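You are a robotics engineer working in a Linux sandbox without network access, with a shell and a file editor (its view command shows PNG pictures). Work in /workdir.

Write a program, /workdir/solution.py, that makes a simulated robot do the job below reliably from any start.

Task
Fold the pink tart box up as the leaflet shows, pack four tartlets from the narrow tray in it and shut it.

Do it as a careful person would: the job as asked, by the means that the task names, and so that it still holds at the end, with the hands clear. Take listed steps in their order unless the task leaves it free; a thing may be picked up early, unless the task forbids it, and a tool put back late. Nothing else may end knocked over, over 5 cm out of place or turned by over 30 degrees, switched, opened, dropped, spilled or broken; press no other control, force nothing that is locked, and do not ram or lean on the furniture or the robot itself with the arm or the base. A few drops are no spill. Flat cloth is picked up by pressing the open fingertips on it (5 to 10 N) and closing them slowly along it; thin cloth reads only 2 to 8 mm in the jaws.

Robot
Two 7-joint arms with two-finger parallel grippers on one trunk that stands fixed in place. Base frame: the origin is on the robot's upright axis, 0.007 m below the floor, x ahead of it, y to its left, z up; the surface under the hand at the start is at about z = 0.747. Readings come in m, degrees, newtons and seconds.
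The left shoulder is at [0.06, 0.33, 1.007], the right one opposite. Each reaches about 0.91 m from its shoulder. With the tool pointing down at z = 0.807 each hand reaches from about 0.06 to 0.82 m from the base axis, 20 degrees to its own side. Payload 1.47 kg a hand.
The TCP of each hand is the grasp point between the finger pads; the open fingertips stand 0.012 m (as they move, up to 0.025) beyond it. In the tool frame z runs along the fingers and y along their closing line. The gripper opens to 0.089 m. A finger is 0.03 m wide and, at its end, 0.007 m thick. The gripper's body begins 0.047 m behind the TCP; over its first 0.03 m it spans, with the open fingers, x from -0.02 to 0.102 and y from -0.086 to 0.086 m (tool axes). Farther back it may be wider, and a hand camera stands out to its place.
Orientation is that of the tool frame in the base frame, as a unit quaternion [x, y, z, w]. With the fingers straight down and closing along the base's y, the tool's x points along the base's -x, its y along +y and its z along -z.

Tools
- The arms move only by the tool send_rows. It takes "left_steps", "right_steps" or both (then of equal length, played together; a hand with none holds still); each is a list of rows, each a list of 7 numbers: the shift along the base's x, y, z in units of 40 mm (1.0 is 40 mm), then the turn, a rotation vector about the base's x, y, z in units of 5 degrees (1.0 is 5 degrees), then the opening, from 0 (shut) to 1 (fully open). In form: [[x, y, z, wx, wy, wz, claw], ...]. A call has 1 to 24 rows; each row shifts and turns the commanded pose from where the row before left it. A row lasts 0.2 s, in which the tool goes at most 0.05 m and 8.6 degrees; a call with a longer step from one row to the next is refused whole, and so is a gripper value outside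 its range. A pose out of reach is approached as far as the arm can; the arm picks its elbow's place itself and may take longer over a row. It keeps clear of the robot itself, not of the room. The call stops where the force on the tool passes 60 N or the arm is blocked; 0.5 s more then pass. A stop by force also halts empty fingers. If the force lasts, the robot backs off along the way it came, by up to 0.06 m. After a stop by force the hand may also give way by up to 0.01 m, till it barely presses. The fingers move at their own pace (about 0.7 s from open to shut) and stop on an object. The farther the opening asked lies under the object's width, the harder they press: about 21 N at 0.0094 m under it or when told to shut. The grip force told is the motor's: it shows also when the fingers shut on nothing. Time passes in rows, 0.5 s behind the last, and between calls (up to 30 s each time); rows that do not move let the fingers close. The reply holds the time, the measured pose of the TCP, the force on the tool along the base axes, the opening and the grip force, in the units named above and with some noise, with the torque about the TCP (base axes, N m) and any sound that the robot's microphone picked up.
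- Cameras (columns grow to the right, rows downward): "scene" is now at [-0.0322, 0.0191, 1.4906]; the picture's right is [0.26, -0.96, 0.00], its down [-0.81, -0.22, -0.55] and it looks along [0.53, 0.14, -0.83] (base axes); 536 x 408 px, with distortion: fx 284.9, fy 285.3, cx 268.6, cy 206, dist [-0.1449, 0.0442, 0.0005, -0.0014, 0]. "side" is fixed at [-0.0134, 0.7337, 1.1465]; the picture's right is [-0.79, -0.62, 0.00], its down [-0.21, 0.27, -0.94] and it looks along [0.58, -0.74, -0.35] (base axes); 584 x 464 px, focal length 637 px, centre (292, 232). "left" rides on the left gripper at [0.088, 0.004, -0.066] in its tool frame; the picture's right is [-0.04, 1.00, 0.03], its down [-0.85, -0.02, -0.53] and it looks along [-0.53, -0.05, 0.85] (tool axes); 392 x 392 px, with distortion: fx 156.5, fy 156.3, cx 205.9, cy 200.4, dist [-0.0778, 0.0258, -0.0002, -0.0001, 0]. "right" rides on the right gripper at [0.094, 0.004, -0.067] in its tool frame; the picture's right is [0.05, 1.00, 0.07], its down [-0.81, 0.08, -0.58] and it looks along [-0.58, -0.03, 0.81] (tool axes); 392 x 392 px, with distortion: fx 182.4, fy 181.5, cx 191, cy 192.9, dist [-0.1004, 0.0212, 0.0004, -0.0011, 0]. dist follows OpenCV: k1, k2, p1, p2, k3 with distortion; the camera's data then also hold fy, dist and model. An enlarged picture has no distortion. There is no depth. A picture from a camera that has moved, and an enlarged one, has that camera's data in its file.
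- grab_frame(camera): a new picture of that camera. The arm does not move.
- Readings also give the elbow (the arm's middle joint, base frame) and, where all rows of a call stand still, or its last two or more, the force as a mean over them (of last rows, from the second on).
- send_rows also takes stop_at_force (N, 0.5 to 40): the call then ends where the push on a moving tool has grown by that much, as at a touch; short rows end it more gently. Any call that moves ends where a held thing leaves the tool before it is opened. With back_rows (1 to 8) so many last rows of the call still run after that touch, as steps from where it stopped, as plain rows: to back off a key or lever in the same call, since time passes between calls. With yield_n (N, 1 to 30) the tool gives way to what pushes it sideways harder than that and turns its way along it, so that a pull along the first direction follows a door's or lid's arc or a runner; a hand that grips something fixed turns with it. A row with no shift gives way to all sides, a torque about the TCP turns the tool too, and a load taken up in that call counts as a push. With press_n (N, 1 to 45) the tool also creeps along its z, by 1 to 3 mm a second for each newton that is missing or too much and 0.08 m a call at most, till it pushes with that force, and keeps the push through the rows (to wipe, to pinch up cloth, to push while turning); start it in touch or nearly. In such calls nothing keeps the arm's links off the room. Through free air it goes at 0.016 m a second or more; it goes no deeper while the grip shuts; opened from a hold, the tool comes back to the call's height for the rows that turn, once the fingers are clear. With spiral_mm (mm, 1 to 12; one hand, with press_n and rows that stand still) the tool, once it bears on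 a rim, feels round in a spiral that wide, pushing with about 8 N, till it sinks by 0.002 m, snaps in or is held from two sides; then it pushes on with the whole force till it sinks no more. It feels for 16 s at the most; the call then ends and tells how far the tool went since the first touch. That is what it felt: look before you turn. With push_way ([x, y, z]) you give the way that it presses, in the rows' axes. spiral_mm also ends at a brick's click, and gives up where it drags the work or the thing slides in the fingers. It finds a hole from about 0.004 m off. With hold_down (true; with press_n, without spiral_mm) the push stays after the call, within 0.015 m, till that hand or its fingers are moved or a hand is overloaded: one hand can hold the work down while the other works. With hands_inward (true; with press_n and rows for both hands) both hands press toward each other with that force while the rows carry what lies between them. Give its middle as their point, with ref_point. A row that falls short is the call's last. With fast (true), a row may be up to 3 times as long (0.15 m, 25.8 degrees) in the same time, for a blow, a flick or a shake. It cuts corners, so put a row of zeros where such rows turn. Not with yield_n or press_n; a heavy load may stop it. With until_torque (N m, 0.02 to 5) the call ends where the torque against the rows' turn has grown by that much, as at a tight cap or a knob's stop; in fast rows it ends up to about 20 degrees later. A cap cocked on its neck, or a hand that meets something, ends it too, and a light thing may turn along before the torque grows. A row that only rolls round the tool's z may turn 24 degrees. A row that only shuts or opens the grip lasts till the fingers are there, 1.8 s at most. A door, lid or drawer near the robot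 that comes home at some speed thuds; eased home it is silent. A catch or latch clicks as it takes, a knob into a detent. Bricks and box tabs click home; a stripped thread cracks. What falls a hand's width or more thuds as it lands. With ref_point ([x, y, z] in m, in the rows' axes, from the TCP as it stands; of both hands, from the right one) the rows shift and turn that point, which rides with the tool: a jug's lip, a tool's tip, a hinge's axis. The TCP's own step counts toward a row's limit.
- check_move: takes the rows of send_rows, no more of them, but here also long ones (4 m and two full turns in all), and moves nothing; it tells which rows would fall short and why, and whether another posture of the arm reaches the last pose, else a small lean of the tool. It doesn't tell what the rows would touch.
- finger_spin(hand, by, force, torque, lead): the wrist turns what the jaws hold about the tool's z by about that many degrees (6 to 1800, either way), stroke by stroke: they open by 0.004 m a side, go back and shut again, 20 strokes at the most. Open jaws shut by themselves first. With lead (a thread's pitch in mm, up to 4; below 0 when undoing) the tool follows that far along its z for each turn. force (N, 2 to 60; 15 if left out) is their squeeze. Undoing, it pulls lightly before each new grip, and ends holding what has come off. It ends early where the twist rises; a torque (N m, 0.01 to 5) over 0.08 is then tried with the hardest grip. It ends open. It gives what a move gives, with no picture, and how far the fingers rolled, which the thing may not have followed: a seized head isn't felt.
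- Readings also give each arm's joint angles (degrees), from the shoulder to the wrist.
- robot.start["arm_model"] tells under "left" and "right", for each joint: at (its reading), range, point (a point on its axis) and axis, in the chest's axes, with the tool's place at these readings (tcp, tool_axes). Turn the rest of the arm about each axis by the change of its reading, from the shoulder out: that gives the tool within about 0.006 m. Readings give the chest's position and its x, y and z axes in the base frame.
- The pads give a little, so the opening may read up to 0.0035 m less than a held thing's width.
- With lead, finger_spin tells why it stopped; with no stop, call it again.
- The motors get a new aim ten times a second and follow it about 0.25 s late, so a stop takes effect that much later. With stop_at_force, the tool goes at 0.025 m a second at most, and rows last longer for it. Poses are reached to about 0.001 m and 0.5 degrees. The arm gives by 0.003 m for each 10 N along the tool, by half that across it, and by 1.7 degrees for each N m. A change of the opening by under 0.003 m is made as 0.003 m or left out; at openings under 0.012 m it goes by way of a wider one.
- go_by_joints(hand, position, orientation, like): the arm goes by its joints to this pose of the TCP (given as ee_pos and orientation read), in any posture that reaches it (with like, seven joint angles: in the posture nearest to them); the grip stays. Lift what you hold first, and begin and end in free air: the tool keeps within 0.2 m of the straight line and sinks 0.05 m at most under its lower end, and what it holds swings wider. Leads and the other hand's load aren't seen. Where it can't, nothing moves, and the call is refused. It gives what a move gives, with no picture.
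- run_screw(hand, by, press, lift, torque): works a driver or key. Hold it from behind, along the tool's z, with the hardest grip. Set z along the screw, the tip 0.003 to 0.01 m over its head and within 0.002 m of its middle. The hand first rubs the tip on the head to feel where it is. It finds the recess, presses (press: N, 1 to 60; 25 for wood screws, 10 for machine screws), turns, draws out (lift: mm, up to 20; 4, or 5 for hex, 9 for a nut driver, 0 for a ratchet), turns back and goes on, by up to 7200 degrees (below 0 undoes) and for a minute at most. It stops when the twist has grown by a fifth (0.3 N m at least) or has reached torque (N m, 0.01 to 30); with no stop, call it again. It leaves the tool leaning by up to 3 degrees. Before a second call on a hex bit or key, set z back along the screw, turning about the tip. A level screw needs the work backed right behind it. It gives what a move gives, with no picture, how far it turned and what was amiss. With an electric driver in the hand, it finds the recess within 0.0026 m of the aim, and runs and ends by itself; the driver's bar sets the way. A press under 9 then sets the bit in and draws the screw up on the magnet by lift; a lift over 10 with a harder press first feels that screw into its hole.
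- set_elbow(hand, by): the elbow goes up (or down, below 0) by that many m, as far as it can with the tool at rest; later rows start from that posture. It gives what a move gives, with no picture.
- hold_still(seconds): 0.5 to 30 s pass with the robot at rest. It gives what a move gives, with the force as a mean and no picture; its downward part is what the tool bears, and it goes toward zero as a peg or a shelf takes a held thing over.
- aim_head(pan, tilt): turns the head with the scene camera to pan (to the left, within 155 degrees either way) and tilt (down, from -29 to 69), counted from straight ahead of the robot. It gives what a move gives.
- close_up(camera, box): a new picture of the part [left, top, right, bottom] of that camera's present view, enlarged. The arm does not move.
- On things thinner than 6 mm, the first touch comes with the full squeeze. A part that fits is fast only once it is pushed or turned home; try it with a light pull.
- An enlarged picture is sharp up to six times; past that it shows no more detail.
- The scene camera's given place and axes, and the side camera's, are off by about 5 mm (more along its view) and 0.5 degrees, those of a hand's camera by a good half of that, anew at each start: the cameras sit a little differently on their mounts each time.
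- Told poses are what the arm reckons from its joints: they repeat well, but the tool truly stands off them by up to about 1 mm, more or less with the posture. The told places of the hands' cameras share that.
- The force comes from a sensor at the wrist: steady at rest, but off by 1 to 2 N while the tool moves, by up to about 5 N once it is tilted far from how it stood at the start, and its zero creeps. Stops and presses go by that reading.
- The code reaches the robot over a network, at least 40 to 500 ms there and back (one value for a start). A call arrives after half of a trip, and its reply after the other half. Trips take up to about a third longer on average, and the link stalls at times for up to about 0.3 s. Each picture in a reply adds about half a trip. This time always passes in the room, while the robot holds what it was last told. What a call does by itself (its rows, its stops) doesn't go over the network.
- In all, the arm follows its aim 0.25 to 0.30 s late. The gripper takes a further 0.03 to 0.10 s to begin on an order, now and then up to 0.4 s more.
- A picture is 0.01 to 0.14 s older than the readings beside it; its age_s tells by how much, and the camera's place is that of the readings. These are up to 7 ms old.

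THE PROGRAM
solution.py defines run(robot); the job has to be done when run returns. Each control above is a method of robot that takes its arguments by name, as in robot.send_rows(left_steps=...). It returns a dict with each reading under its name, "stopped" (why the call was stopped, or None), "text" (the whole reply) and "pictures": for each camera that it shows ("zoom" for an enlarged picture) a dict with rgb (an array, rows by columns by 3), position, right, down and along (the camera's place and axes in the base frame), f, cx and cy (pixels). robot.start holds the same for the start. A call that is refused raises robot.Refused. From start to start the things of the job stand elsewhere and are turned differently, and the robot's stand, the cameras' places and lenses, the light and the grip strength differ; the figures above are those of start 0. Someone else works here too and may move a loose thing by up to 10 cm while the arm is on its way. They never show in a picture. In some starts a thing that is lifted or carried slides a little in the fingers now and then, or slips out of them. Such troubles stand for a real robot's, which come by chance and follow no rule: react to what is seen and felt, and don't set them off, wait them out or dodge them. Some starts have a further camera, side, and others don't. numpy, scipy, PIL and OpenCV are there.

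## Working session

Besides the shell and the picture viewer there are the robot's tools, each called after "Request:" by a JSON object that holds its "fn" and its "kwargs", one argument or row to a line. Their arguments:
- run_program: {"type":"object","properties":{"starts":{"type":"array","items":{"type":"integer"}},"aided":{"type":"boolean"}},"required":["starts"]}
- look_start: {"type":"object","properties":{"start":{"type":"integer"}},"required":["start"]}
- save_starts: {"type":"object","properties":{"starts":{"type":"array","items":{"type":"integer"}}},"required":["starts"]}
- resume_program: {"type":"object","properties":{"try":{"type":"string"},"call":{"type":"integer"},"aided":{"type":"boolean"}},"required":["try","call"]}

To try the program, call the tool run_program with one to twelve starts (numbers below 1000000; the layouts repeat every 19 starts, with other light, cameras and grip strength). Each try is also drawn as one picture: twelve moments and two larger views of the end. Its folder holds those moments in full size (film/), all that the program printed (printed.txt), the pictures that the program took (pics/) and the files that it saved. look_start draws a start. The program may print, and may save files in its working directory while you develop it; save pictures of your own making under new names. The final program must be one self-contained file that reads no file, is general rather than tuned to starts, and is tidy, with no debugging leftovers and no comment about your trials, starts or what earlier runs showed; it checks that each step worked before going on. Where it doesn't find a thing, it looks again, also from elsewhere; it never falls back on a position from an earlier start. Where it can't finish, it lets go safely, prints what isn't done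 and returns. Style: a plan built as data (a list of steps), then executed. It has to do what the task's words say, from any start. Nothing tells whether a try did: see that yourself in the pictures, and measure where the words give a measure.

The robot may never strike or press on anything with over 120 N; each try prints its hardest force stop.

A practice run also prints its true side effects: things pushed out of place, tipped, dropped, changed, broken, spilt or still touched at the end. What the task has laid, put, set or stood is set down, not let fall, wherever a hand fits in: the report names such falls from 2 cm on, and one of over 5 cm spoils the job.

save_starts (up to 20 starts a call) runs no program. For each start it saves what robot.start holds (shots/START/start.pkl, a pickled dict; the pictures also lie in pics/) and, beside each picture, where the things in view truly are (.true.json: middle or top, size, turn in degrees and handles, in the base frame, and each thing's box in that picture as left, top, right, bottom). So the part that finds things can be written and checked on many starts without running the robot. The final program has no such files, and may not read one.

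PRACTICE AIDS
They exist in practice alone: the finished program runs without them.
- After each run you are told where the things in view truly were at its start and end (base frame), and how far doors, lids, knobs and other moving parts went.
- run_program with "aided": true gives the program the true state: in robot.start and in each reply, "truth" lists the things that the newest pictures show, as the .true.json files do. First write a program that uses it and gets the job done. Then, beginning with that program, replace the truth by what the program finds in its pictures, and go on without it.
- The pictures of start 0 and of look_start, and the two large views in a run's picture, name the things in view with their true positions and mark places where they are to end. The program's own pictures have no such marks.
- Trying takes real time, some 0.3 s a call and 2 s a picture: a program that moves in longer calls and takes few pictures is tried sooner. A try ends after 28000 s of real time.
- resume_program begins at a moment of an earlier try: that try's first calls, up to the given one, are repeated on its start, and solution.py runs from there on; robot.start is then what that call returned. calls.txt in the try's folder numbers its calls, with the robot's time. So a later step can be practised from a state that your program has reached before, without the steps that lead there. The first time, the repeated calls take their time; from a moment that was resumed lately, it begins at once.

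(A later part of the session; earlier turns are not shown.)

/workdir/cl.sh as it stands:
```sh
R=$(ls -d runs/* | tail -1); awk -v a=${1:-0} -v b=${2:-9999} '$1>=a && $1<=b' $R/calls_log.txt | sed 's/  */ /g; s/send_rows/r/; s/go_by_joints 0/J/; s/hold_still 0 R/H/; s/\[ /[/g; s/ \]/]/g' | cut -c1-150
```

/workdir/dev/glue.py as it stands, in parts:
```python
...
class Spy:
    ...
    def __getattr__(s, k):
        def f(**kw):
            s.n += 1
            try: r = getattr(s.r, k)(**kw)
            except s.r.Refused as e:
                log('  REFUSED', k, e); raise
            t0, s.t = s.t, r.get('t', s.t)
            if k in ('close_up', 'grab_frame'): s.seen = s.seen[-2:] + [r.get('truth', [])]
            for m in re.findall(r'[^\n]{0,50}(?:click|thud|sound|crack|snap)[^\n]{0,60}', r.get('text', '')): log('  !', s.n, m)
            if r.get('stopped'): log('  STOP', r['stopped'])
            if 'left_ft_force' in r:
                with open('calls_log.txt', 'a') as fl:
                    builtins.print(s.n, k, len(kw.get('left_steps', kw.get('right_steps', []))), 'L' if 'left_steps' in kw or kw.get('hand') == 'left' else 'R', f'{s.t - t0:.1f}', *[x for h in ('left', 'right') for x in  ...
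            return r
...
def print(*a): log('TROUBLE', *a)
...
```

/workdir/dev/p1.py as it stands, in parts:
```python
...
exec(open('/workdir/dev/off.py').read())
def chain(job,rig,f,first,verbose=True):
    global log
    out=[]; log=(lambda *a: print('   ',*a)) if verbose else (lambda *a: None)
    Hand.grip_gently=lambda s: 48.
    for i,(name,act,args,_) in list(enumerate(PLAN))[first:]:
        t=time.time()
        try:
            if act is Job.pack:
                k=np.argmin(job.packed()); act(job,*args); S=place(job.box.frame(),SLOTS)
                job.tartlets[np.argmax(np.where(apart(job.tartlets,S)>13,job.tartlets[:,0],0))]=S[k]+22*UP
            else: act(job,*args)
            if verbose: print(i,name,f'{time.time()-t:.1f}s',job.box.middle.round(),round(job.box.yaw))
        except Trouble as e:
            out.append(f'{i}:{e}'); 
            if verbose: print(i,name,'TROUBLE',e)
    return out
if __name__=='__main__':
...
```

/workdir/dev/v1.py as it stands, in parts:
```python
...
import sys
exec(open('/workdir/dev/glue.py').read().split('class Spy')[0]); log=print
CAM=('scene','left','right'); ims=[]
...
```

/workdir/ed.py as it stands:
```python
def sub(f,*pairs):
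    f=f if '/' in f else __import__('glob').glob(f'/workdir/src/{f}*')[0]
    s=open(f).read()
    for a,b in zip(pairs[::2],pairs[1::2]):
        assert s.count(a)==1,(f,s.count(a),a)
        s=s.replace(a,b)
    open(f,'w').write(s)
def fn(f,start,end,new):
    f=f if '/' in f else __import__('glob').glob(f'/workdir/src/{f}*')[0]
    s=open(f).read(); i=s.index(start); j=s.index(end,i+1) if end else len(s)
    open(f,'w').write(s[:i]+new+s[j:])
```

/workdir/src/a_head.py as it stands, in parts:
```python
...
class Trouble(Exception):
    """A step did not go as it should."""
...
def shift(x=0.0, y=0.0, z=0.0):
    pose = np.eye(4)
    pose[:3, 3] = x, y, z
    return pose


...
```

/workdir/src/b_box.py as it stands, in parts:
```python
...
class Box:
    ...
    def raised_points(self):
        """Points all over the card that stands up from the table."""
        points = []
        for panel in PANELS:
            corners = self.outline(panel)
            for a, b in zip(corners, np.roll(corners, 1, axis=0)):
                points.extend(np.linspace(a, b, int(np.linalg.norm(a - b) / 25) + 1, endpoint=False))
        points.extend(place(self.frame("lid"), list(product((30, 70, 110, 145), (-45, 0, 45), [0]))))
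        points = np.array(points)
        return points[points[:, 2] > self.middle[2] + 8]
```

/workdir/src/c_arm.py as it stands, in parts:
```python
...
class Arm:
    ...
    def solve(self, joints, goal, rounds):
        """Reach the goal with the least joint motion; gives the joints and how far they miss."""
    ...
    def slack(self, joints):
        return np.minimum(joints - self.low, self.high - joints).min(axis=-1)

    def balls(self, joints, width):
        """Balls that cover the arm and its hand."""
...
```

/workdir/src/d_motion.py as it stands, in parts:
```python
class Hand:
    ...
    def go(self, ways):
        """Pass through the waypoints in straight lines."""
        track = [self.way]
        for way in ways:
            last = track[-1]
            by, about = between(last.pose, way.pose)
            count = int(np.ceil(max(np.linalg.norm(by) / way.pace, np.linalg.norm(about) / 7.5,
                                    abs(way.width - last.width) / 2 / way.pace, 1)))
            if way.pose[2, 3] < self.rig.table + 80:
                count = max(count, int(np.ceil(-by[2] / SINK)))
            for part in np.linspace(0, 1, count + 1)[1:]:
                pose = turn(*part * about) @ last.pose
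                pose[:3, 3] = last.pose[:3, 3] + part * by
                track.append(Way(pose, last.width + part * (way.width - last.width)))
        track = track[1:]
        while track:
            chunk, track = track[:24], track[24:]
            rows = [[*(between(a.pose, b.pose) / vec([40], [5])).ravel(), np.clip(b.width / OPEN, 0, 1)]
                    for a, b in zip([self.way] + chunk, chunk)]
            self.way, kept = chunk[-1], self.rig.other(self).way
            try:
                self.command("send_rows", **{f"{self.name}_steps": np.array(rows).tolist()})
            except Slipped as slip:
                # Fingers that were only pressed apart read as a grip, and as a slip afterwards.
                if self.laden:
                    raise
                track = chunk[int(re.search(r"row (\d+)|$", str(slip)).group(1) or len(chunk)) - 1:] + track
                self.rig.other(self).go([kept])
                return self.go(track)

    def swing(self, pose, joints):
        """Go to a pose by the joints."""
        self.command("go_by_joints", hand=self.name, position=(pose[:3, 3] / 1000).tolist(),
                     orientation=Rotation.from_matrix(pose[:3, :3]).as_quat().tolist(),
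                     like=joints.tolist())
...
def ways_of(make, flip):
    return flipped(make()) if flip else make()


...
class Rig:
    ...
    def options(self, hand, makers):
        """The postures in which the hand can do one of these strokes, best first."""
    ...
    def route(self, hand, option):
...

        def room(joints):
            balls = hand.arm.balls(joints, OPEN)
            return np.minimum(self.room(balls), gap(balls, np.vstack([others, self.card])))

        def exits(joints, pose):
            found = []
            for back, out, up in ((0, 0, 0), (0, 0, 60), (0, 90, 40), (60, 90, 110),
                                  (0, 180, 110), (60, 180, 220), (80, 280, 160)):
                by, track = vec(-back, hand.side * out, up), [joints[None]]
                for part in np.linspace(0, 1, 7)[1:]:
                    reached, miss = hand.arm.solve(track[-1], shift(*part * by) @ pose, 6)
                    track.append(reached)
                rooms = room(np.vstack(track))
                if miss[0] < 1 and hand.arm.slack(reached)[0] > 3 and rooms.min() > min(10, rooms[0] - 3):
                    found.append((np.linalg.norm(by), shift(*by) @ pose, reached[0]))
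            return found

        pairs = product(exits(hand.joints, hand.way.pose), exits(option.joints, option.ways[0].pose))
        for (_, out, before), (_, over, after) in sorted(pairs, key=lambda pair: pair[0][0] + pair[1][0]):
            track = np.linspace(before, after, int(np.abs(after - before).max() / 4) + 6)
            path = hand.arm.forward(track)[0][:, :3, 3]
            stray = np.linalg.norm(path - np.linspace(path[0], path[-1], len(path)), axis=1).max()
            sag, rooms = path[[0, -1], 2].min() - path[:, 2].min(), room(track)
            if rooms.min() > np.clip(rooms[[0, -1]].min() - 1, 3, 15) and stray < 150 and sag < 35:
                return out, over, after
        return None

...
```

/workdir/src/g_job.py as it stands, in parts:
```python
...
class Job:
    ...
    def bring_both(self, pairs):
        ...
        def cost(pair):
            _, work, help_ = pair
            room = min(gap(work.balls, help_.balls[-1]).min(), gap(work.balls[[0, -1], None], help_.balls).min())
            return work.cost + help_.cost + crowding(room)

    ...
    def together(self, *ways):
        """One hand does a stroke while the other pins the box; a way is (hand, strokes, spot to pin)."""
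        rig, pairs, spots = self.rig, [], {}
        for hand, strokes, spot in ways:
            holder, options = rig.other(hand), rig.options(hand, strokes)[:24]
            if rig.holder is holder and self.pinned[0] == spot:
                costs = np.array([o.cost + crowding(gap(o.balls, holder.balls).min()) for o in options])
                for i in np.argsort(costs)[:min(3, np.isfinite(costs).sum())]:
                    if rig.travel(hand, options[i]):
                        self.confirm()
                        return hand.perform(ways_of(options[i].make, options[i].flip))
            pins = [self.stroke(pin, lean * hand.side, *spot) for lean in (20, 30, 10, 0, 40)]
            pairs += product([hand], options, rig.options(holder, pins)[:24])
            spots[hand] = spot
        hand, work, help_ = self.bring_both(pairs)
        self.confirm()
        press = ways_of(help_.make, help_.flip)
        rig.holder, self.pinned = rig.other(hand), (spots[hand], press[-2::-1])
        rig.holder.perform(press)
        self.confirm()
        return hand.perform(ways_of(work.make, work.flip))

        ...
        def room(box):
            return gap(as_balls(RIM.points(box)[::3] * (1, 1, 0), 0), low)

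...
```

```bash
cd /workdir && cat > /tmp/e.py <<'EOF'
from ed import *
sub('g_','''            pairs += product([hand], options, rig.options(holder, pins)[:24])
''','''            pins = [o for o in rig.options(holder, pins) if gap(o.balls[1, :-2], rig.card) > 0]
            pairs += product([hand], options, pins[:30])
''','help_.balls[-1]).min(), gap','help_.balls[-2]).min(), gap')
sub('b_','/ 25) + 1','/ 15) + 1')
EOF
PYTHONPATH=. python3 /tmp/e.py; python3 dev/p1.py 59 12 3 | grep -v "^ \[\|tartlet \[\|held" | cut -c1-150; bash cl.sh 108 119
```

```text
    pairs 3.1 right (-20, 56, 0, 88.7, 90) [  59.   34.   -3.   96.  -23.   43. -106.] [11. 31.  2. 95. 15. 57. 93.] gap 42.0
3 raise the far side 1.8s [ 500. -171.  740.] 182
    pairs 6.6 right (-40, 0, -60) [ 22.  28.  21. 112.  56.  24. -98.] [  9. -18.  -1. 156.  -1.  42.  96.] gap 28.0
4 turn in the near back ear 1.0s [ 500. -171.  740.] 182
5 turn in the far back ear 0.6s [ 500. -171.  740.] 182
    pairs 3.3 left (20, 0, 35) [  5.   8.   5. 131.  29.  42.  75.] [  58.   15.   -6.  119.    2.   46. -128.] gap 23.0
6 turn in the near front ear 0.9s [ 500. -171.  740.] 182
7 turn in the far front ear 0.8s [ 500. -171.  740.] 182
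8 raise the front wall 1.1s [ 500. -171.  740.] 182
9 lock the inner wall over the ears 0.4s [ 500. -171.  740.] 182
10 make room round the lid 1.4s [500. -71. 740.] 182
    pairs 1.9 right (-20, 0, -30) [ 33.  23.   5. 113.  25.  34. -70.] [-15.  15.   4. 116.  -0.  63. -15.] gap 186.0
    pairs 2.0 right (-20, 0, -30) [ 33.  23.   5. 113.  25.  34. -70.] [  5.   4. -17. 137.  17.  28. -27.] gap 186.0
    pairs 2.0 right (-20, 0, -30) [ 33.  23.   5. 113.  25.  34. -70.] [  8.  16. -21. 116.   7.  63. -20.] gap 186.0
    pairs 2.0 right (-20, 0, -30) [ 33.  23.   5. 113.  25.  34. -70.] [-39.  17.  29. 116.  -8.  63.  -9.] gap 186.0
    pairs 2.1 right (-20, 0, -30) [ 60.  25. -25. 111.  42.  40. -81.] [-15.  15.   4. 116.  -0.  63. -15.] gap 186.0
    pairs 2.1 right (-20, 0, -30) [ 33.  23.   5. 113.  25.  34. -70.] [-27.   4.  15. 137.  13.  28. -24.] gap 186.0
11 fold the back wall TROUBLE the hands do not both fit at the box
    pairs 6.4 left (40, -34, 263, 64) [ -22.   21.    7.  115.   40.   65. -132.] [ 62.  53.   1.  60.   2.  53. -28.] gap 13.0
12 fold the near wing 2.7s [500. -71. 740.] 182
13 fold the far wing TROUBLE the hands do not both fit at the box
    pairs 1.1 right (-20, 0, -30) [ 33.  23.   5. 113.  25.  34. -70.] [ 13.   4. -25. 137.  18.  29. -28.] gap 186.0
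14 fold the flap 1.3s [500. -71. 740.] 182
15 stand the lid up TROUBLE the hands do not both fit at the box
16 pack tartlet 1 0.5s [500. -71. 740.] 182
17 pack tartlet 2 0.4s [500. -71. 740.] 182
18 pack tartlet 3 TROUBLE the left hand finds no free way
19 pack tartlet 4 TROUBLE the left hand finds no free way
20 shut the lid TROUBLE the hands do not both fit at the box
12 ['11:the hands do not both fit at the box', '13:the hands do not both fit at the box', '15:the hands do not both fit at the box', '18:the left hand
108 J L 4.8 [448. 5.8 954.2] [0. -0.1 0.2] 22.1 [406.8 -174.8 860.1] [-0.3 -0.2 0.] 40.0
109 r 5 L 1.5 [465.6 -93.7 885.7] [8.9 35.8 14.] 72.7 [400.3 -192.7 847.2] [-9.9 -35.6 -14.3] 40.0
110 r 5 R 2.8 [447.9 -115. 880.2] [-0.3 0.1 0.1] 76.0 [407.1 -354.8 969.9] [-0.5 0.2 0.] 40.0
111 J R 2.1 [448.1 -114.6 880.2] [-0.1 -0.2 0.3] 76.0 [621.5 -155.4 851.2] [-0.3 -0.2 0.4] 40.0
112 r 1 R 2.0 [447.9 -114.9 880.2] [-0.2 -0.2 0.1] 76.0 [622. -156.4 852.5] [-0.3 0. 0.] 49.9
116 r 11 L 4.3 [443.7 -108.4 778.3] [0.1 0.1 0.1] 88.8 [621.9 -156.4 852.4] [-0.4 0.1 0.] 49.9
117 r 1 L 1.0 [443.7 -108.5 774.2] [-0.2 -0.3 0.5] 88.8 [621.9 -156.4 852.5] [-0.3 0.1 0.1] 49.9
118 r 1 L 1.0 [443.7 -108.3 770.1] [-0.4 0.3 0.3] 88.8 [621.9 -156.4 852.4] [-0.2 0. 0.] 49.9
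119 r 3 L 1.4 [447.6 -113.5 879.3] [-0.3 0. 0.2] 88.8 [621.9 -156.4 852.4] [-0.2 -0.1 0.1] 49.9
```

```bash
cd /workdir && cat > /tmp/e.py <<'EOF'
from ed import *
sub('d_','''            return np.minimum(self.room(balls), gap(balls, np.vstack([others, self.card])))
''','''            return np.column_stack([self.room(balls), gap(balls, self.card), gap(balls, others)])
''','''        def room(joints):
            balls = hand.arm.balls(joints, OPEN)''','''        def room(joints, width):
            balls = hand.arm.balls(joints, width)''','def exits(joints, pose):','def exits(joints, way):','shift(*part * by) @ pose, 6)','shift(*part * by) @ way.pose, 6)',
'''                rooms = room(np.vstack(track))
                if miss[0] < 1 and hand.arm.slack(reached)[0] > 3 and rooms.min() > min(10, rooms[0] - 3):
                    found.append((np.linalg.norm(by), shift(*by) @ pose, reached[0]))
''','''                rooms = room(np.vstack(track), max(way.width, hand.way.width))
                if miss[0] < 1 and hand.arm.slack(reached)[0] > 3 and (rooms > np.minimum(10, rooms[0] - 3)).all():
                    found.append((np.linalg.norm(by), shift(*by) @ way.pose, reached[0]))
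''','''        pairs = product(exits(hand.joints, hand.way.pose), exits(option.joints, option.ways[0].pose))
''','''        if gap(option.balls[0], others) < 3:
            return None
        pairs = product(exits(hand.joints, hand.way), exits(option.joints, option.ways[0]))
''','''room(track)
            if rooms.min() > np.clip(rooms[[0, -1]].min() - 1, 3, 15) and''','''room(track, hand.way.width)
            if (rooms > np.clip(rooms[[0, -1]].min(axis=0) - 1, 3, 15)).all() and''',
'''                return self.go(track)

''','''                return self.go(track)
            if np.linalg.norm((self.pose - self.way.pose)[:3, 3]) > 7 + 1.3 * np.linalg.norm(self.force):
                self.way = Way(self.pose, self.way.width)
                raise Trouble(f"the {self.name} hand did not get where it should")

''')
sub('/workdir/dev/glue.py',"(?:click|thud|sound|crack|snap)","(?:click|thud|sound|crack|snap|short|reach)")
EOF
PYTHONPATH=. python3 /tmp/e.py; cat >> dev/off.py <<'EOF'
def why(rig, hand, makers):
    for k, make in enumerate(makers):
        for flip in (0, 1):
            ways = ways_of(make, flip)
            q = np.array([hand.joints] + [(j1, -10, j3, 120, j5, 70, 0) for j1, j3, j5 in product((-20, 30, 80), (-50, 0, 50), (-70, 0, 70))], float)
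            q = (hand.arm.solve(q, ways[0].pose, 60)[0] + 180) % 360 - 180; V = []
            for w in ways:
                q, miss = hand.arm.solve(q, w.pose, 12); b = hand.arm.balls(q, w.width)[:, 2:-4]; x, y, z, r = np.moveaxis(b, -1, 0)
                V.append([np.where(miss > 1, -miss, 99), hand.arm.slack(q) - 5, (z - r - rig.table).min(1), (y - r - rig.wall).min(1), (np.hypot(x + 60, y) - 90 - r).min(1), gap(b, rig.things)])
            V = np.array(V); m = V.min(0); i = m.min(0).argmax()
            print('      ', hand.name, k, flip, *[f'{n}={m[j, i]:.0f}@{V[:, j, i].argmin()}' for j, n in enumerate('reach slack table wall mast things'.split()) if m[j, i] < 15])
def explain(on=True):
    keep = Rig.options
    def options(self, hand, makers):
        o = keep(self, hand, makers); self.asked = getattr(self, 'asked', [])[-7:] + [(hand, makers, len(o))]; return o
    Rig.options = options
EOF
python3 - <<'EOF'
from ed import *
sub('/workdir/dev/p1.py',"            if verbose: print(i,name,'TROUBLE',e)\n","""            if verbose:
                print(i,name,'TROUBLE',e)
                for h,m,n in rig.asked:
                    if len(m[0]())>1: print('    ',h.name,n,len(m[0]())); why(rig,h,m) if n<4 else 0
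""","        t=time.time()\n","        t=time.time(); rig.asked=[]; seen=[]\n        if verbose: log=lambda *a: seen.append(a) or len(seen)>1 or a[0]!='pairs' or print('   ',*a)\n","def chain(","explain()\ndef chain(")
EOF
python3 dev/p1.py 59 12 3 | cut -c1-150 | tail -n +11
```

```text
10 make room round the lid 1.4s [500. -71. 740.] 182
    pairs 1.9 right (-20, 0, -30) [ 33.  23.   5. 113.  25.  34. -70.] [-15.  15.   4. 116.  -0.  63. -15.] gap 186.0
11 fold the back wall 1.3s [500. -71. 740.] 182
    pairs 5.4 left (40, -34, 263, 64) [ -22.   21.    7.  115.   40.   65. -132.] [ 62.  53.   1.  60.   2.  53. -28.] gap 13.0
12 fold the near wing 1.4s [500. -71. 740.] 182
13 fold the far wing TROUBLE the hands do not both fit at the box
     right 11 16
     left 35 3
     left 0 16
       left 0 0 reach=-281@15 slack=-40@0
       left 0 1 reach=-265@8 slack=-86@8 table=-36@8
     right 44 3
    pairs 1.3 right (-20, 0, -30) [ 33.  23.   5. 113.  25.  34. -70.] [-10.  18.  -3. 111.   4.  67. -26.] gap 176.0
14 fold the flap 0.8s [500. -71. 740.] 182
15 stand the lid up TROUBLE the hands do not both fit at the box
     right 14 21
     left 42 3
16 pack tartlet 1 0.5s [500. -71. 740.] 182
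17 pack tartlet 2 0.5s [500. -71. 740.] 182
18 pack tartlet 3 TROUBLE the left hand finds no free way
     left 0 9
       left 0 0 slack=-5@2 things=-14@3
       left 0 1 things=-14@3
       left 1 0 slack=5@2 things=-6@2
       left 1 1 things=-6@2
       left 2 0 things=-14@2
       left 2 1 things=-14@2
19 pack tartlet 4 TROUBLE the left hand finds no free way
     left 0 9
       left 0 0 slack=-5@2 things=-14@3
       left 0 1 things=-14@3
       left 1 0 slack=5@2 things=-6@2
       left 1 1 things=-6@2
       left 2 0 things=-14@2
       left 2 1 things=-14@2
20 shut the lid TROUBLE the hands do not both fit at the box
     right 0 17
       right 0 0 table=-12@2 wall=-1@0
       right 0 1 slack=2@16 table=-12@2 wall=-1@0
     left 6 8
12 ['13:the hands do not both fit at the box', '15:the hands do not both fit at the box', '18:the left hand finds no free way', '19:the left hand find
```

```bash
cd /workdir && ls && wc -l src/*.py dev/*.py
```

```text
all.sh
build.py
cl.sh
dev
ed.py
last.sh
mont.py
pics
runs
shots
solution.py
src
start0
tr.py
v
    77 src/a_head.py
   104 src/b_box.py
   114 src/c_arm.py
   265 src/d_motion.py
   188 src/e1_view.py
   132 src/e2_eyes.py
   218 src/f_strokes.py
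   320 src/g_job.py
    60 src/h_plan.py
    30 dev/e1.py
    42 dev/e2.py
    22 dev/e3.py
    23 dev/e4.py
   118 dev/glue.py
    33 dev/k1.py
    18 dev/lay.py
    77 dev/lib0.py
    55 dev/off.py
    29 dev/p1.py
    18 dev/truth_eyes.py
    23 dev/v1.py
    20 dev/x.py
    27 dev/x_close.py
  2013 total
```

```bash
cd /workdir && cat src/a_head.py src/b_box.py src/c_arm.py
```

```text
"""Fold the pink tart box, pack four tartlets in it and shut it.

Lengths are in mm, angles in degrees, forces in N; poses are 4 x 4 matrices.
"""
import re
from collections import namedtuple
from itertools import product

import cv2
import numpy as np
from scipy.spatial.transform import Rotation


class Trouble(Exception):
    """A step did not go as it should."""


class NoWay(Trouble):
    """The arms cannot get there."""


class Moved(Trouble):
    """A thing is no longer where the motion was planned for."""


class Slipped(Trouble):
    """What the fingers held or led has left them."""


# ---------------------------------------------------------------- geometry

def vec(*values):
    return np.array(values, float)


def unit(v):
    return np.asarray(v, float) / np.linalg.norm(v, axis=-1, keepdims=True)


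def shift(x=0.0, y=0.0, z=0.0):
    pose = np.eye(4)
    pose[:3, 3] = x, y, z
    return pose


def turn(x=0.0, y=0.0, z=0.0):
    """The pose that turns by this rotation vector."""
    pose = np.eye(4)
    pose[:3, :3] = cv2.Rodrigues(np.radians(vec(x, y, z)))[0]
    return pose


def place(pose, points):
    return np.asarray(points, float) @ pose[:3, :3].T + pose[:3, 3]


def between(a, b):
    """The shift and the rotation vector that lead from pose a to pose b."""
    turned = Rotation.from_matrix(b[..., :3, :3] @ np.swapaxes(a[..., :3, :3], -1, -2))
    return b[..., :3, 3] - a[..., :3, 3], turned.as_rotvec(degrees=True)


def sin(angle):
    return np.sin(np.radians(angle))


def cos(angle):
    return np.cos(np.radians(angle))


def heading(v):
    return np.degrees(np.arctan2(v[1], v[0]))


UP = vec(0, 0, 1)


# ---------------------------------------------------------------- the box

CARD = 1.6
HALF_X, HALF_Y, WALL, LID = 86.0, 89.5, 54.8, 171.2

# A panel's frame lies on its crease: x runs outward over the panel, y along the crease,
# z out of its inner face. The base has x toward the robot and y toward the lid.
Panel = namedtuple("Panel", "parent crease outline")


def _panel(parent, x, y, facing, outline, mirror=1):
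    return Panel(parent, shift(x, y) @ turn(z=facing),
                 np.array([(u, mirror * v, 0.0) for u, v in outline[::mirror]]))


def _taper(length, root, end=None):
    end = end or root
    return [(0, -root), (length, -end), (length, end), (0, root)]


_EAR = [(0, 2.3), (59.3, 2.3), (59.3, 42.5), (39.3, 52.8), (0, 52.8)]
_WING = [(0, 4.7), (9.5, 6.7), (19.5, 12.7), (29, 23.2), (38.5, 38.2), (47.5, 56.7),
         (47.5, 149.7), (0, 167.7)]
PANELS = {
    "base": _panel(None, 0, 0, 0, [(-HALF_X, -HALF_Y), (HALF_X, -HALF_Y),
                                   (HALF_X, HALF_Y), (-HALF_X, HALF_Y)]),
    "near side": _panel("base", HALF_X, 0, 0, _taper(54, 87.7)),
    "far side": _panel("base", -HALF_X, 0, 180, _taper(54, 87.7)),
    "near front ear": _panel("near side", 0, -87.7, -90, _EAR),
    "near back ear": _panel("near side", 0, 87.7, 90, _EAR, -1),
    "far front ear": _panel("far side", 0, 87.7, 90, _EAR, -1),
    "far back ear": _panel("far side", 0, -87.7, -90, _EAR),
    "front wall": _panel("base", 0, -HALF_Y, -90, _taper(WALL, 87)),
    "wall top": _panel("front wall", WALL, 0, 0, _taper(4.5, 84)),
    "inner wall": _panel("wall top", 4.5, 0, 0, _taper(52, 84, 81)),
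    "back wall": _panel("base", 0, HALF_Y, 90, _taper(WALL, 86)),
    "lid": _panel("back wall", WALL, 0, 0, _taper(LID, 82.5)),
    "near wing": _panel("lid", 0, -82.5, -90, _WING),
    "far wing": _panel("lid", 0, 82.5, 90, _WING, -1),
    "flap": _panel("lid", LID, 0, 0, _taper(48, 78.5, 66.7)),
}
CREASES = list(PANELS)[1:]


def length(panel):
    return PANELS[panel].outline[:, 0].max()


class Box:
    """Where the box lies (the middle of the base's card) and how far each crease is folded."""

    def __init__(self, middle, yaw):
        self.middle, self.yaw = np.array(middle, float), yaw
        self.angle = dict.fromkeys(PANELS, 0.0)

    def crease(self, panel):
        """The frame that the panel would have if it were not folded."""
        parent, crease, _ = PANELS[panel]
        if parent is None:
            return shift(*self.middle) @ turn(z=self.yaw)
        return self.frame(parent) @ crease

    def frame(self, panel="base"):
        return self.crease(panel) @ turn(y=-self.angle[panel])

    def frames(self):
        frames = {"base": self.frame()}
        for panel, (parent, crease, _) in list(PANELS.items())[1:]:
            frames[panel] = frames[parent] @ crease @ turn(y=-self.angle[panel])
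        return np.array(list(frames.values()))

    def outline(self, panel):
        return place(self.frame(panel), PANELS[panel].outline)

    def folded(self, angles):
        """The same box with some creases at other angles."""
        box = Box(self.middle, self.yaw)
        box.angle = {**self.angle, **angles}
        return box

    def changed(self, by):
        """The box after a change of its middle, its yaw and the angles of all creases."""
        box = self.folded({panel: self.angle[panel] + more for panel, more in zip(CREASES, by[4:])})
        box.middle, box.yaw = self.middle + by[:3], self.yaw + by[3]
        return box

    def distance(self, other):
        return np.linalg.norm(self.outline("base") - other.outline("base"), axis=1).max()

    def laid_open(self):
        return self.folded(dict.fromkeys(("front wall", "wall top", "back wall", "lid"), 0.0))

    def raised_points(self):
        """Points all over the card that stands up from the table."""
        points = []
        for panel in PANELS:
            corners = self.outline(panel)
            for a, b in zip(corners, np.roll(corners, 1, axis=0)):
                points.extend(np.linspace(a, b, int(np.linalg.norm(a - b) / 15) + 1, endpoint=False))
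        points.extend(place(self.frame("lid"), list(product((30, 70, 110, 145), (-45, 0, 45), [0]))))
        points = np.array(points)
        return points[points[:, 2] > self.middle[2] + 8]


# ---------------------------------------------------------------- the arms

OPEN = 88.7
PAD = 15.0      # half the width of a finger
THICK = 6.0     # a finger's thickness at its end

FAST, SLOW, SINK, CREEP = 45.0, 15.0, 11.0, 5.0     # mm per row
TABLE = 747.0   # roughly; it is measured before a hand goes down

# A waypoint: the tool's pose, the opening of the jaws and the pace that leads there. Once there,
# the hand may feel for a Push, may wait, and must then bear at least the given load.
Way = namedtuple("Way", "pose width pace push wait load", defaults=(FAST, None, 0.0, 0.0))

# The force to push with, how far it may be off, how far the hand may creep on to find it,
# and whether it also gives way sideways.
Push = namedtuple("Push", "force slack travel ease", defaults=(False,))

# Fingers down, closing along x.
DOWN = np.array([[0, 1, 0, 0], [1, 0, 0, 0], [0, 0, -1, 0], [0, 0, 0, 1]], float)


def tip(width):
    """How far the fingertips stand beyond the TCP."""
    return np.interp(width, [0, 20, 49, 70, OPEN], [24.8, 25.2, 23.2, 19.0, 12.0])


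def moved(way, by):
    return way._replace(pose=shift(*by) @ way.pose)


def flipped(ways):
    """The same waypoints with the hand's camera on the other side."""
    return [way._replace(pose=way.pose @ turn(z=180)) for way in ways]


def hand_balls(width):
    """Balls (x, y, z, radius) that cover the hand; the last four cover the fingers."""
    knuckle, end = np.interp(width, [0, 45, OPEN], [34, 57, 68]), tip(width)
    balls = [(0, 0, z, 47) for z in (-262, -225, -185, -148)]
    balls += [(89, 0, -80, 27), (55, 0, -100, 20), (-38, 0, -99, 26), (0, 0, -68, 24)]
    for y, z, radius in ((20, -105, 37), (30, -68, 24), (knuckle, end - 60 - width / 11, 19),
                         (width / 2 + 10, end - 42, 16), (width / 2 + 4, end - 14, 14)):
        balls += [(0, y, z, radius), (0, -y, z, radius)]
    return np.array(balls, float)


def gap(balls, others):
    """The least distance between two sets of balls."""
    a, b = balls[..., :3], others[..., :3]
    square = ((a * a).sum(-1)[..., :, None] + (b * b).sum(-1)[..., None, :]
              - 2 * a @ np.swapaxes(b, -1, -2))
    apart = np.sqrt(np.maximum(square, 0)) - balls[..., :, None, 3] - others[..., None, :, 3]
    return apart.min(axis=(-1, -2), initial=1e3)


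class Arm:
    """Kinematics of one arm, for many postures at once."""

    def __init__(self, model, chest):
        self.zero = np.array(model["at"], float)
        self.points = 1000 * (np.array(model["point"]) + chest)
        self.axes = unit(model["axis"])
        self.cross = np.cross(np.eye(3), self.axes[:, None, :])
        self.tool = shift(*1000 * (np.array(model["tcp"]) + chest))
        self.tool[:3, :3] = Rotation.from_matrix(np.array(model["tool_axes"]).T).as_matrix()
        # Elbow and wrist stay short of folding onto the arm itself.
        self.low, self.high = np.array(model["range"], float).T
        self.low[[3, 5]] = 18, -70
        self.high[[3, 5]] = 168, 150

    def forward(self, joints):
        """The tool's pose, and a point on each joint's axis and its direction."""
        link = np.tile(np.eye(4), (len(joints), 1, 1))
        points, axes = [], []
        for point, axis, cross, by in zip(self.points, self.axes, self.cross, (joints - self.zero).T):
            points.append(link[:, :3, :3] @ point + link[:, :3, 3])
            axes.append(link[:, :3, :3] @ axis)
            step = np.tile(np.eye(4), (len(joints), 1, 1))
            step[:, :3, :3] += sin(by)[:, None, None] * cross + (1 - cos(by))[:, None, None] * (cross @ cross)
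            step[:, :3, 3] = point - step[:, :3, :3] @ point
            link = link @ step
        return link @ self.tool, np.stack(points, 1), np.stack(axes, 1)

    def solve(self, joints, goal, rounds):
        """Reach the goal with the least joint motion; gives the joints and how far they miss."""
        for left in range(rounds, -1, -1):
            tool, points, axes = self.forward(joints)
            by, about = between(tool, goal)
            miss = np.hstack([by / 200, np.radians(about)])
            size = np.linalg.norm(miss, axis=1, keepdims=True)
            if not left or size.max() < 1e-3:
                return joints, 200 * size[:, 0]
            rates = np.concatenate([np.cross(axes, tool[:, None, :3, 3] - points) / 200, axes], 2)
            pull = np.linalg.solve(np.swapaxes(rates, 1, 2) @ rates + 1e-3 * np.eye(6),
                                   (miss / np.maximum(1, size / 0.25))[..., None])
            joints = joints + np.degrees(rates @ pull)[..., 0]

    def slack(self, joints):
        return np.minimum(joints - self.low, self.high - joints).min(axis=-1)

    def balls(self, joints, width):
        """Balls that cover the arm and its hand."""
        tool, points, axes = self.forward(joints)
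        shoulder, upper, elbow, wrist = (points[:, i] for i in (1, 2, 3, 5))
        parts = [(shoulder - 160 * UP, 75), (shoulder, 90), ((shoulder + upper) / 2, 70),
                 (upper, 70), (elbow, 90), (wrist, 62)]
        forearm = axes[:, 4] * np.sign((self.points[3] - self.points[5]) @ self.axes[4])
        parts += [(wrist + back * forearm, 68) for back in (60, 130, 200, 265)]
        arm = np.stack([np.column_stack([at, np.full(len(at), radius)]) for at, radius in parts], 1)
        hand = np.tile(hand_balls(width), (len(joints), 1, 1))
        hand[..., :3] = hand[..., :3] @ np.swapaxes(tool[:, :3, :3], 1, 2) + tool[:, None, :3, 3]
        return np.concatenate([arm, hand], 1)
```

```bash
cd /workdir && cat src/d_motion.py
```

```text
class Hand:
    """Moves one hand along waypoints."""

    def __init__(self, rig, name):
        self.rig, self.name = rig, name
        self.side = 1 if name == "left" else -1
        self.arm = Arm(rig.reply["arm_model"][name], np.round(rig.reply["chest position"], 3))
        self.way = Way(self.pose, self.width)
        self.tare = self.force
        self.laden = False

    def reading(self, name):
        return np.array(self.rig.reply[f"{self.name}_{name}"], float)

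    @property
    def pose(self):
        pose = shift(*1000 * self.reading("ee_pos"))
        pose[:3, :3] = Rotation.from_quat(self.reading("orientation")).as_matrix()
        return pose

    @property
    def width(self):
        return float(1000 * self.reading("gripper_width"))

    @property
    def joints(self):
        return self.reading("joint angles")

    @property
    def force(self):
        return self.reading("ft_force")

    @property
    def balls(self):
        return self.arm.balls(self.joints[None], self.width)[0]

    def command(self, control, **arguments):
        stopped = self.rig.call(control, **arguments)["stopped"]
        if stopped:
            for hand in self.rig.hands:
                hand.way = Way(hand.pose, hand.way.width)
            raise (Slipped if "left the tool" in stopped else Trouble)(f"the {self.name} hand {stopped}")

    def go(self, ways):
        """Pass through the waypoints in straight lines."""
        track = [self.way]
        for way in ways:
            last = track[-1]
            by, about = between(last.pose, way.pose)
            count = int(np.ceil(max(np.linalg.norm(by) / way.pace, np.linalg.norm(about) / 7.5,
                                    abs(way.width - last.width) / 2 / way.pace, 1)))
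            if way.pose[2, 3] < self.rig.table + 80:
                count = max(count, int(np.ceil(-by[2] / SINK)))
            for part in np.linspace(0, 1, count + 1)[1:]:
                pose = turn(*part * about) @ last.pose
                pose[:3, 3] = last.pose[:3, 3] + part * by
                track.append(Way(pose, last.width + part * (way.width - last.width)))
        track = track[1:]
        while track:
            chunk, track = track[:24], track[24:]
            rows = [[*(between(a.pose, b.pose) / vec([40], [5])).ravel(), np.clip(b.width / OPEN, 0, 1)]
                    for a, b in zip([self.way] + chunk, chunk)]
            self.way, kept = chunk[-1], self.rig.other(self).way
            try:
                self.command("send_rows", **{f"{self.name}_steps": np.array(rows).tolist()})
            except Slipped as slip:
                # Fingers that were only pressed apart read as a grip, and as a slip afterwards.
                if self.laden:
                    raise
                track = chunk[int(re.search(r"row (\d+)|$", str(slip)).group(1) or len(chunk)) - 1:] + track
                self.rig.other(self).go([kept])
                return self.go(track)
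            if np.linalg.norm((self.pose - self.way.pose)[:3, 3]) > 7 + 1.3 * np.linalg.norm(self.force):
                self.way = Way(self.pose, self.way.width)
                raise Trouble(f"the {self.name} hand did not get where it should")

    def swing(self, pose, joints):
        """Go to a pose by the joints."""
        self.command("go_by_joints", hand=self.name, position=(pose[:3, 3] / 1000).tolist(),
                     orientation=Rotation.from_matrix(pose[:3, :3]).as_quat().tolist(),
                     like=joints.tolist())
        self.way = Way(pose, self.way.width)

    def feel(self, push):
        """Creep on, or back, until the fingers push as hard as asked."""
        along, begin = unit(push.force), self.pose[:3, 3]
        give, step = vec(0.65, 0.65, 0.4), np.zeros(3)
        for count in range(15):
            missing = push.force + self.force - self.tare
            lack = missing @ along
            sideways = (missing - lack * along) * (push.ease and count < 4)
            missing = lack * along * (abs(lack) > push.slack) + sideways * (np.linalg.norm(sideways) > 1.7)
            if not missing.any() or (self.pose[:3, 3] - begin) @ along > push.travel:
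                return
            give *= np.where(missing * step < 0, 0.5, 1)
            step = missing * give
            self.go([moved(self.way, step / max(1, np.linalg.norm(step) / 4))])

    def grip_gently(self):
        """Close the jaws step by step on something soft; gives the opening that holds it."""
        touched = False
        for width in np.arange(59, 36, -3.1):
            self.go([self.way._replace(width=width)] * 2)
            log("grip", round(width, 1), round(self.width, 1), self.reading("finger_force"))  #DEV
            if touched or self.reading("finger_force") > 2.5:
                return width
            touched = self.reading("finger_force") > 0.7
        raise Trouble(f"the {self.name} hand found nothing to grip")

    def perform(self, ways):
        """Do a stroke; what a push finds out about the place carries over to the rest of it."""
        self.tare = self.force
        found, batch = np.zeros(3), []
        for way in ways:
            way = moved(way, found)
            if way.push:
                # An arm that presses down strays outward; one that pushes outward sinks.
                outward = unit((way.pose[:3, 3] - self.arm.points[1]) * (1, 1, 0))
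                force = way.push.force
                self.go(batch + [moved(way, 0.2 * force[2] * outward + 0.12 * (force @ outward) * UP)])
                self.feel(way.push)
                found, batch = found + (self.way.pose - way.pose)[:3, 3], []
            else:
                batch.append(way)
            if way.wait:
                self.go(batch)
                self.rig.call("hold_still", seconds=way.wait)
                batch = []
            if way.load: log("load", way.load, (self.force - self.tare).round(1))  #DEV
            if np.linalg.norm(self.force - self.tare) < way.load:
                raise Slipped(f"the {self.name} hand does not feel the card")
        self.go(batch)


# One way to do a stroke: its maker, which way round the hand is, and the arm along it.
Option = namedtuple("Option", "cost make flip ways joints balls")


def ways_of(make, flip):
    return flipped(make()) if flip else make()


def crowding(room):
    return np.where(room < 0, np.inf, np.maximum(0, 25 - room) / 5)


class Rig:
    """The robot, with what it needs to keep its arms clear of the room and of each other."""

    def __init__(self, robot):
        self.robot, self.reply = robot, robot.start
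        self.left, self.right = self.hands = Hand(self, "left"), Hand(self, "right")
        self.table = TABLE
        self.wall = min(-510.0, (self.right.balls @ (0, 1, 0, -1)).min() - 12)      # free at least this far right
        self.things = self.card = np.zeros((0, 4))
        self.holder = None      # the hand that pins the box down
        self.heard = ""

    def call(self, control, **arguments):
        self.reply = getattr(self.robot, control)(**arguments)
        self.heard += "".join(re.findall(r"heard:.*", self.reply["text"]))
        return self.reply

    def other(self, hand):
        return self.right if hand is self.left else self.left

    def room(self, balls):
        """How far the balls keep from the table, the things on it, the wall and the mast."""
        x, y, z, radius = np.moveaxis(balls[..., 2:, :], -1, 0)
        planes = np.minimum(np.minimum(z - self.table, y - self.wall), np.hypot(x + 60, y) - 90) - radius
        return np.minimum(planes.min(axis=-1), gap(balls[..., 2:, :], self.things))

    def options(self, hand, makers):
        """The postures in which the hand can do one of these strokes, best first."""
        strokes = [(make, flip, ways_of(make, flip)) for make in makers for flip in (False, True)]
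        seeds = [hand.joints] + [(j1, -10, j3, 120, j5, 70, 0) for j1, j3, j5
                                 in product((-20, 30, 80), (-50, 0, 50), (-70, 0, 70))]
        index = np.repeat(np.arange(len(strokes)), len(seeds))
        poses = np.array([[way.pose for way in ways] for _, _, ways in strokes])
        joints, _ = hand.arm.solve(np.tile(seeds, (len(strokes), 1)), poses[index, 0], 60)
        joints = first = (joints + 180) % 360 - 180
        cost = (0.3 * (index // 2) + np.abs(joints - hand.joints).max(axis=1) / 150
                + (joints[:, 2] / 70) ** 2 + (joints[:, 4] / 140) ** 2)
        worst, balls = np.zeros(len(index)), []
        for step in range(poses.shape[1]):
            joints, miss = hand.arm.solve(joints, poses[index, step], 12)
            balls.append(hand.arm.balls(joints, strokes[0][2][step].width))
            strain = crowding(hand.arm.slack(joints) - 5) + crowding(self.room(balls[-1][:, :-4]))
            worst = np.maximum(worst, np.where(miss > 1, np.inf, strain))
        cost, balls = cost + worst, np.stack(balls, 1)
        options = []
        for i in np.argsort(cost)[:np.isfinite(cost).sum()]:
            if not any(o.ways is strokes[index[i]][2] and np.abs(o.joints - first[i]).max() < 25
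                       for o in options):
                options.append(Option(cost[i], *strokes[index[i]], first[i], balls[i]))
        return options

    def route(self, hand, option):
        """A free way to the start of a stroke: straight out, over by the joints, straight in."""
        others = self.other(hand).balls

        def room(joints, width):
            balls = hand.arm.balls(joints, width)
            return np.column_stack([self.room(balls), gap(balls, self.card), gap(balls, others)])

        def exits(joints, way):
            found = []
            for back, out, up in ((0, 0, 0), (0, 0, 60), (0, 90, 40), (60, 90, 110),
                                  (0, 180, 110), (60, 180, 220), (80, 280, 160)):
                by, track = vec(-back, hand.side * out, up), [joints[None]]
                for part in np.linspace(0, 1, 7)[1:]:
                    reached, miss = hand.arm.solve(track[-1], shift(*part * by) @ way.pose, 6)
                    track.append(reached)
                rooms = room(np.vstack(track), max(way.width, hand.way.width))
                if miss[0] < 1 and hand.arm.slack(reached)[0] > 3 and (rooms > np.minimum(10, rooms[0] - 3)).all():
                    found.append((np.linalg.norm(by), shift(*by) @ way.pose, reached[0]))
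            return found

        if gap(option.balls[0], others) < 3:
            return None
        pairs = product(exits(hand.joints, hand.way), exits(option.joints, option.ways[0]))
        for (_, out, before), (_, over, after) in sorted(pairs, key=lambda pair: pair[0][0] + pair[1][0]):
            track = np.linspace(before, after, int(np.abs(after - before).max() / 4) + 6)
            path = hand.arm.forward(track)[0][:, :3, 3]
            stray = np.linalg.norm(path - np.linspace(path[0], path[-1], len(path)), axis=1).max()
            sag, rooms = path[[0, -1], 2].min() - path[:, 2].min(), room(track, hand.way.width)
            if (rooms > np.clip(rooms[[0, -1]].min(axis=0) - 1, 3, 15)).all() and stray < 150 and sag < 35:
                return out, over, after
        return None

    def travel(self, hand, option):
        """Bring the hand to the start of a stroke, if there is a free way."""
        route = self.route(hand, option)
        if route is None:
            return False
        out, over, joints = route
        if not np.allclose(out, hand.way.pose):
            hand.go([Way(out, hand.way.width)])
        try:
            hand.swing(over, joints)
        except self.robot.Refused:
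            return False
        first = option.ways[0]
        if not np.allclose(over, first.pose) or first.width != hand.way.width:
            hand.go([first])
        return True

    def reach(self, hand, options):
        """Bring the hand to the start of the best stroke it can get to, if need be by way of parking."""
        for parked in (None, hand, self.other(hand)):
            if parked and parked is not self.holder:
                self.park(parked)
            for option in options[:8]:
                if self.travel(hand, option):
                    return option
        raise NoWay(f"the {hand.name} hand finds no free way")

    def park(self, hand):
        """Lift the hand out of the way, to its own side."""
        spot = shift(330, 340 if hand is self.left else -300, self.table + 290)
        if np.linalg.norm((hand.way.pose - spot)[:3, 3]) > 20:
            makers = [lambda yaw=yaw: [Way(spot @ turn(z=yaw) @ DOWN, hand.way.width)] for yaw in (0, 90)]
            any(self.travel(hand, option) for option in self.options(hand, makers)[:12])
```

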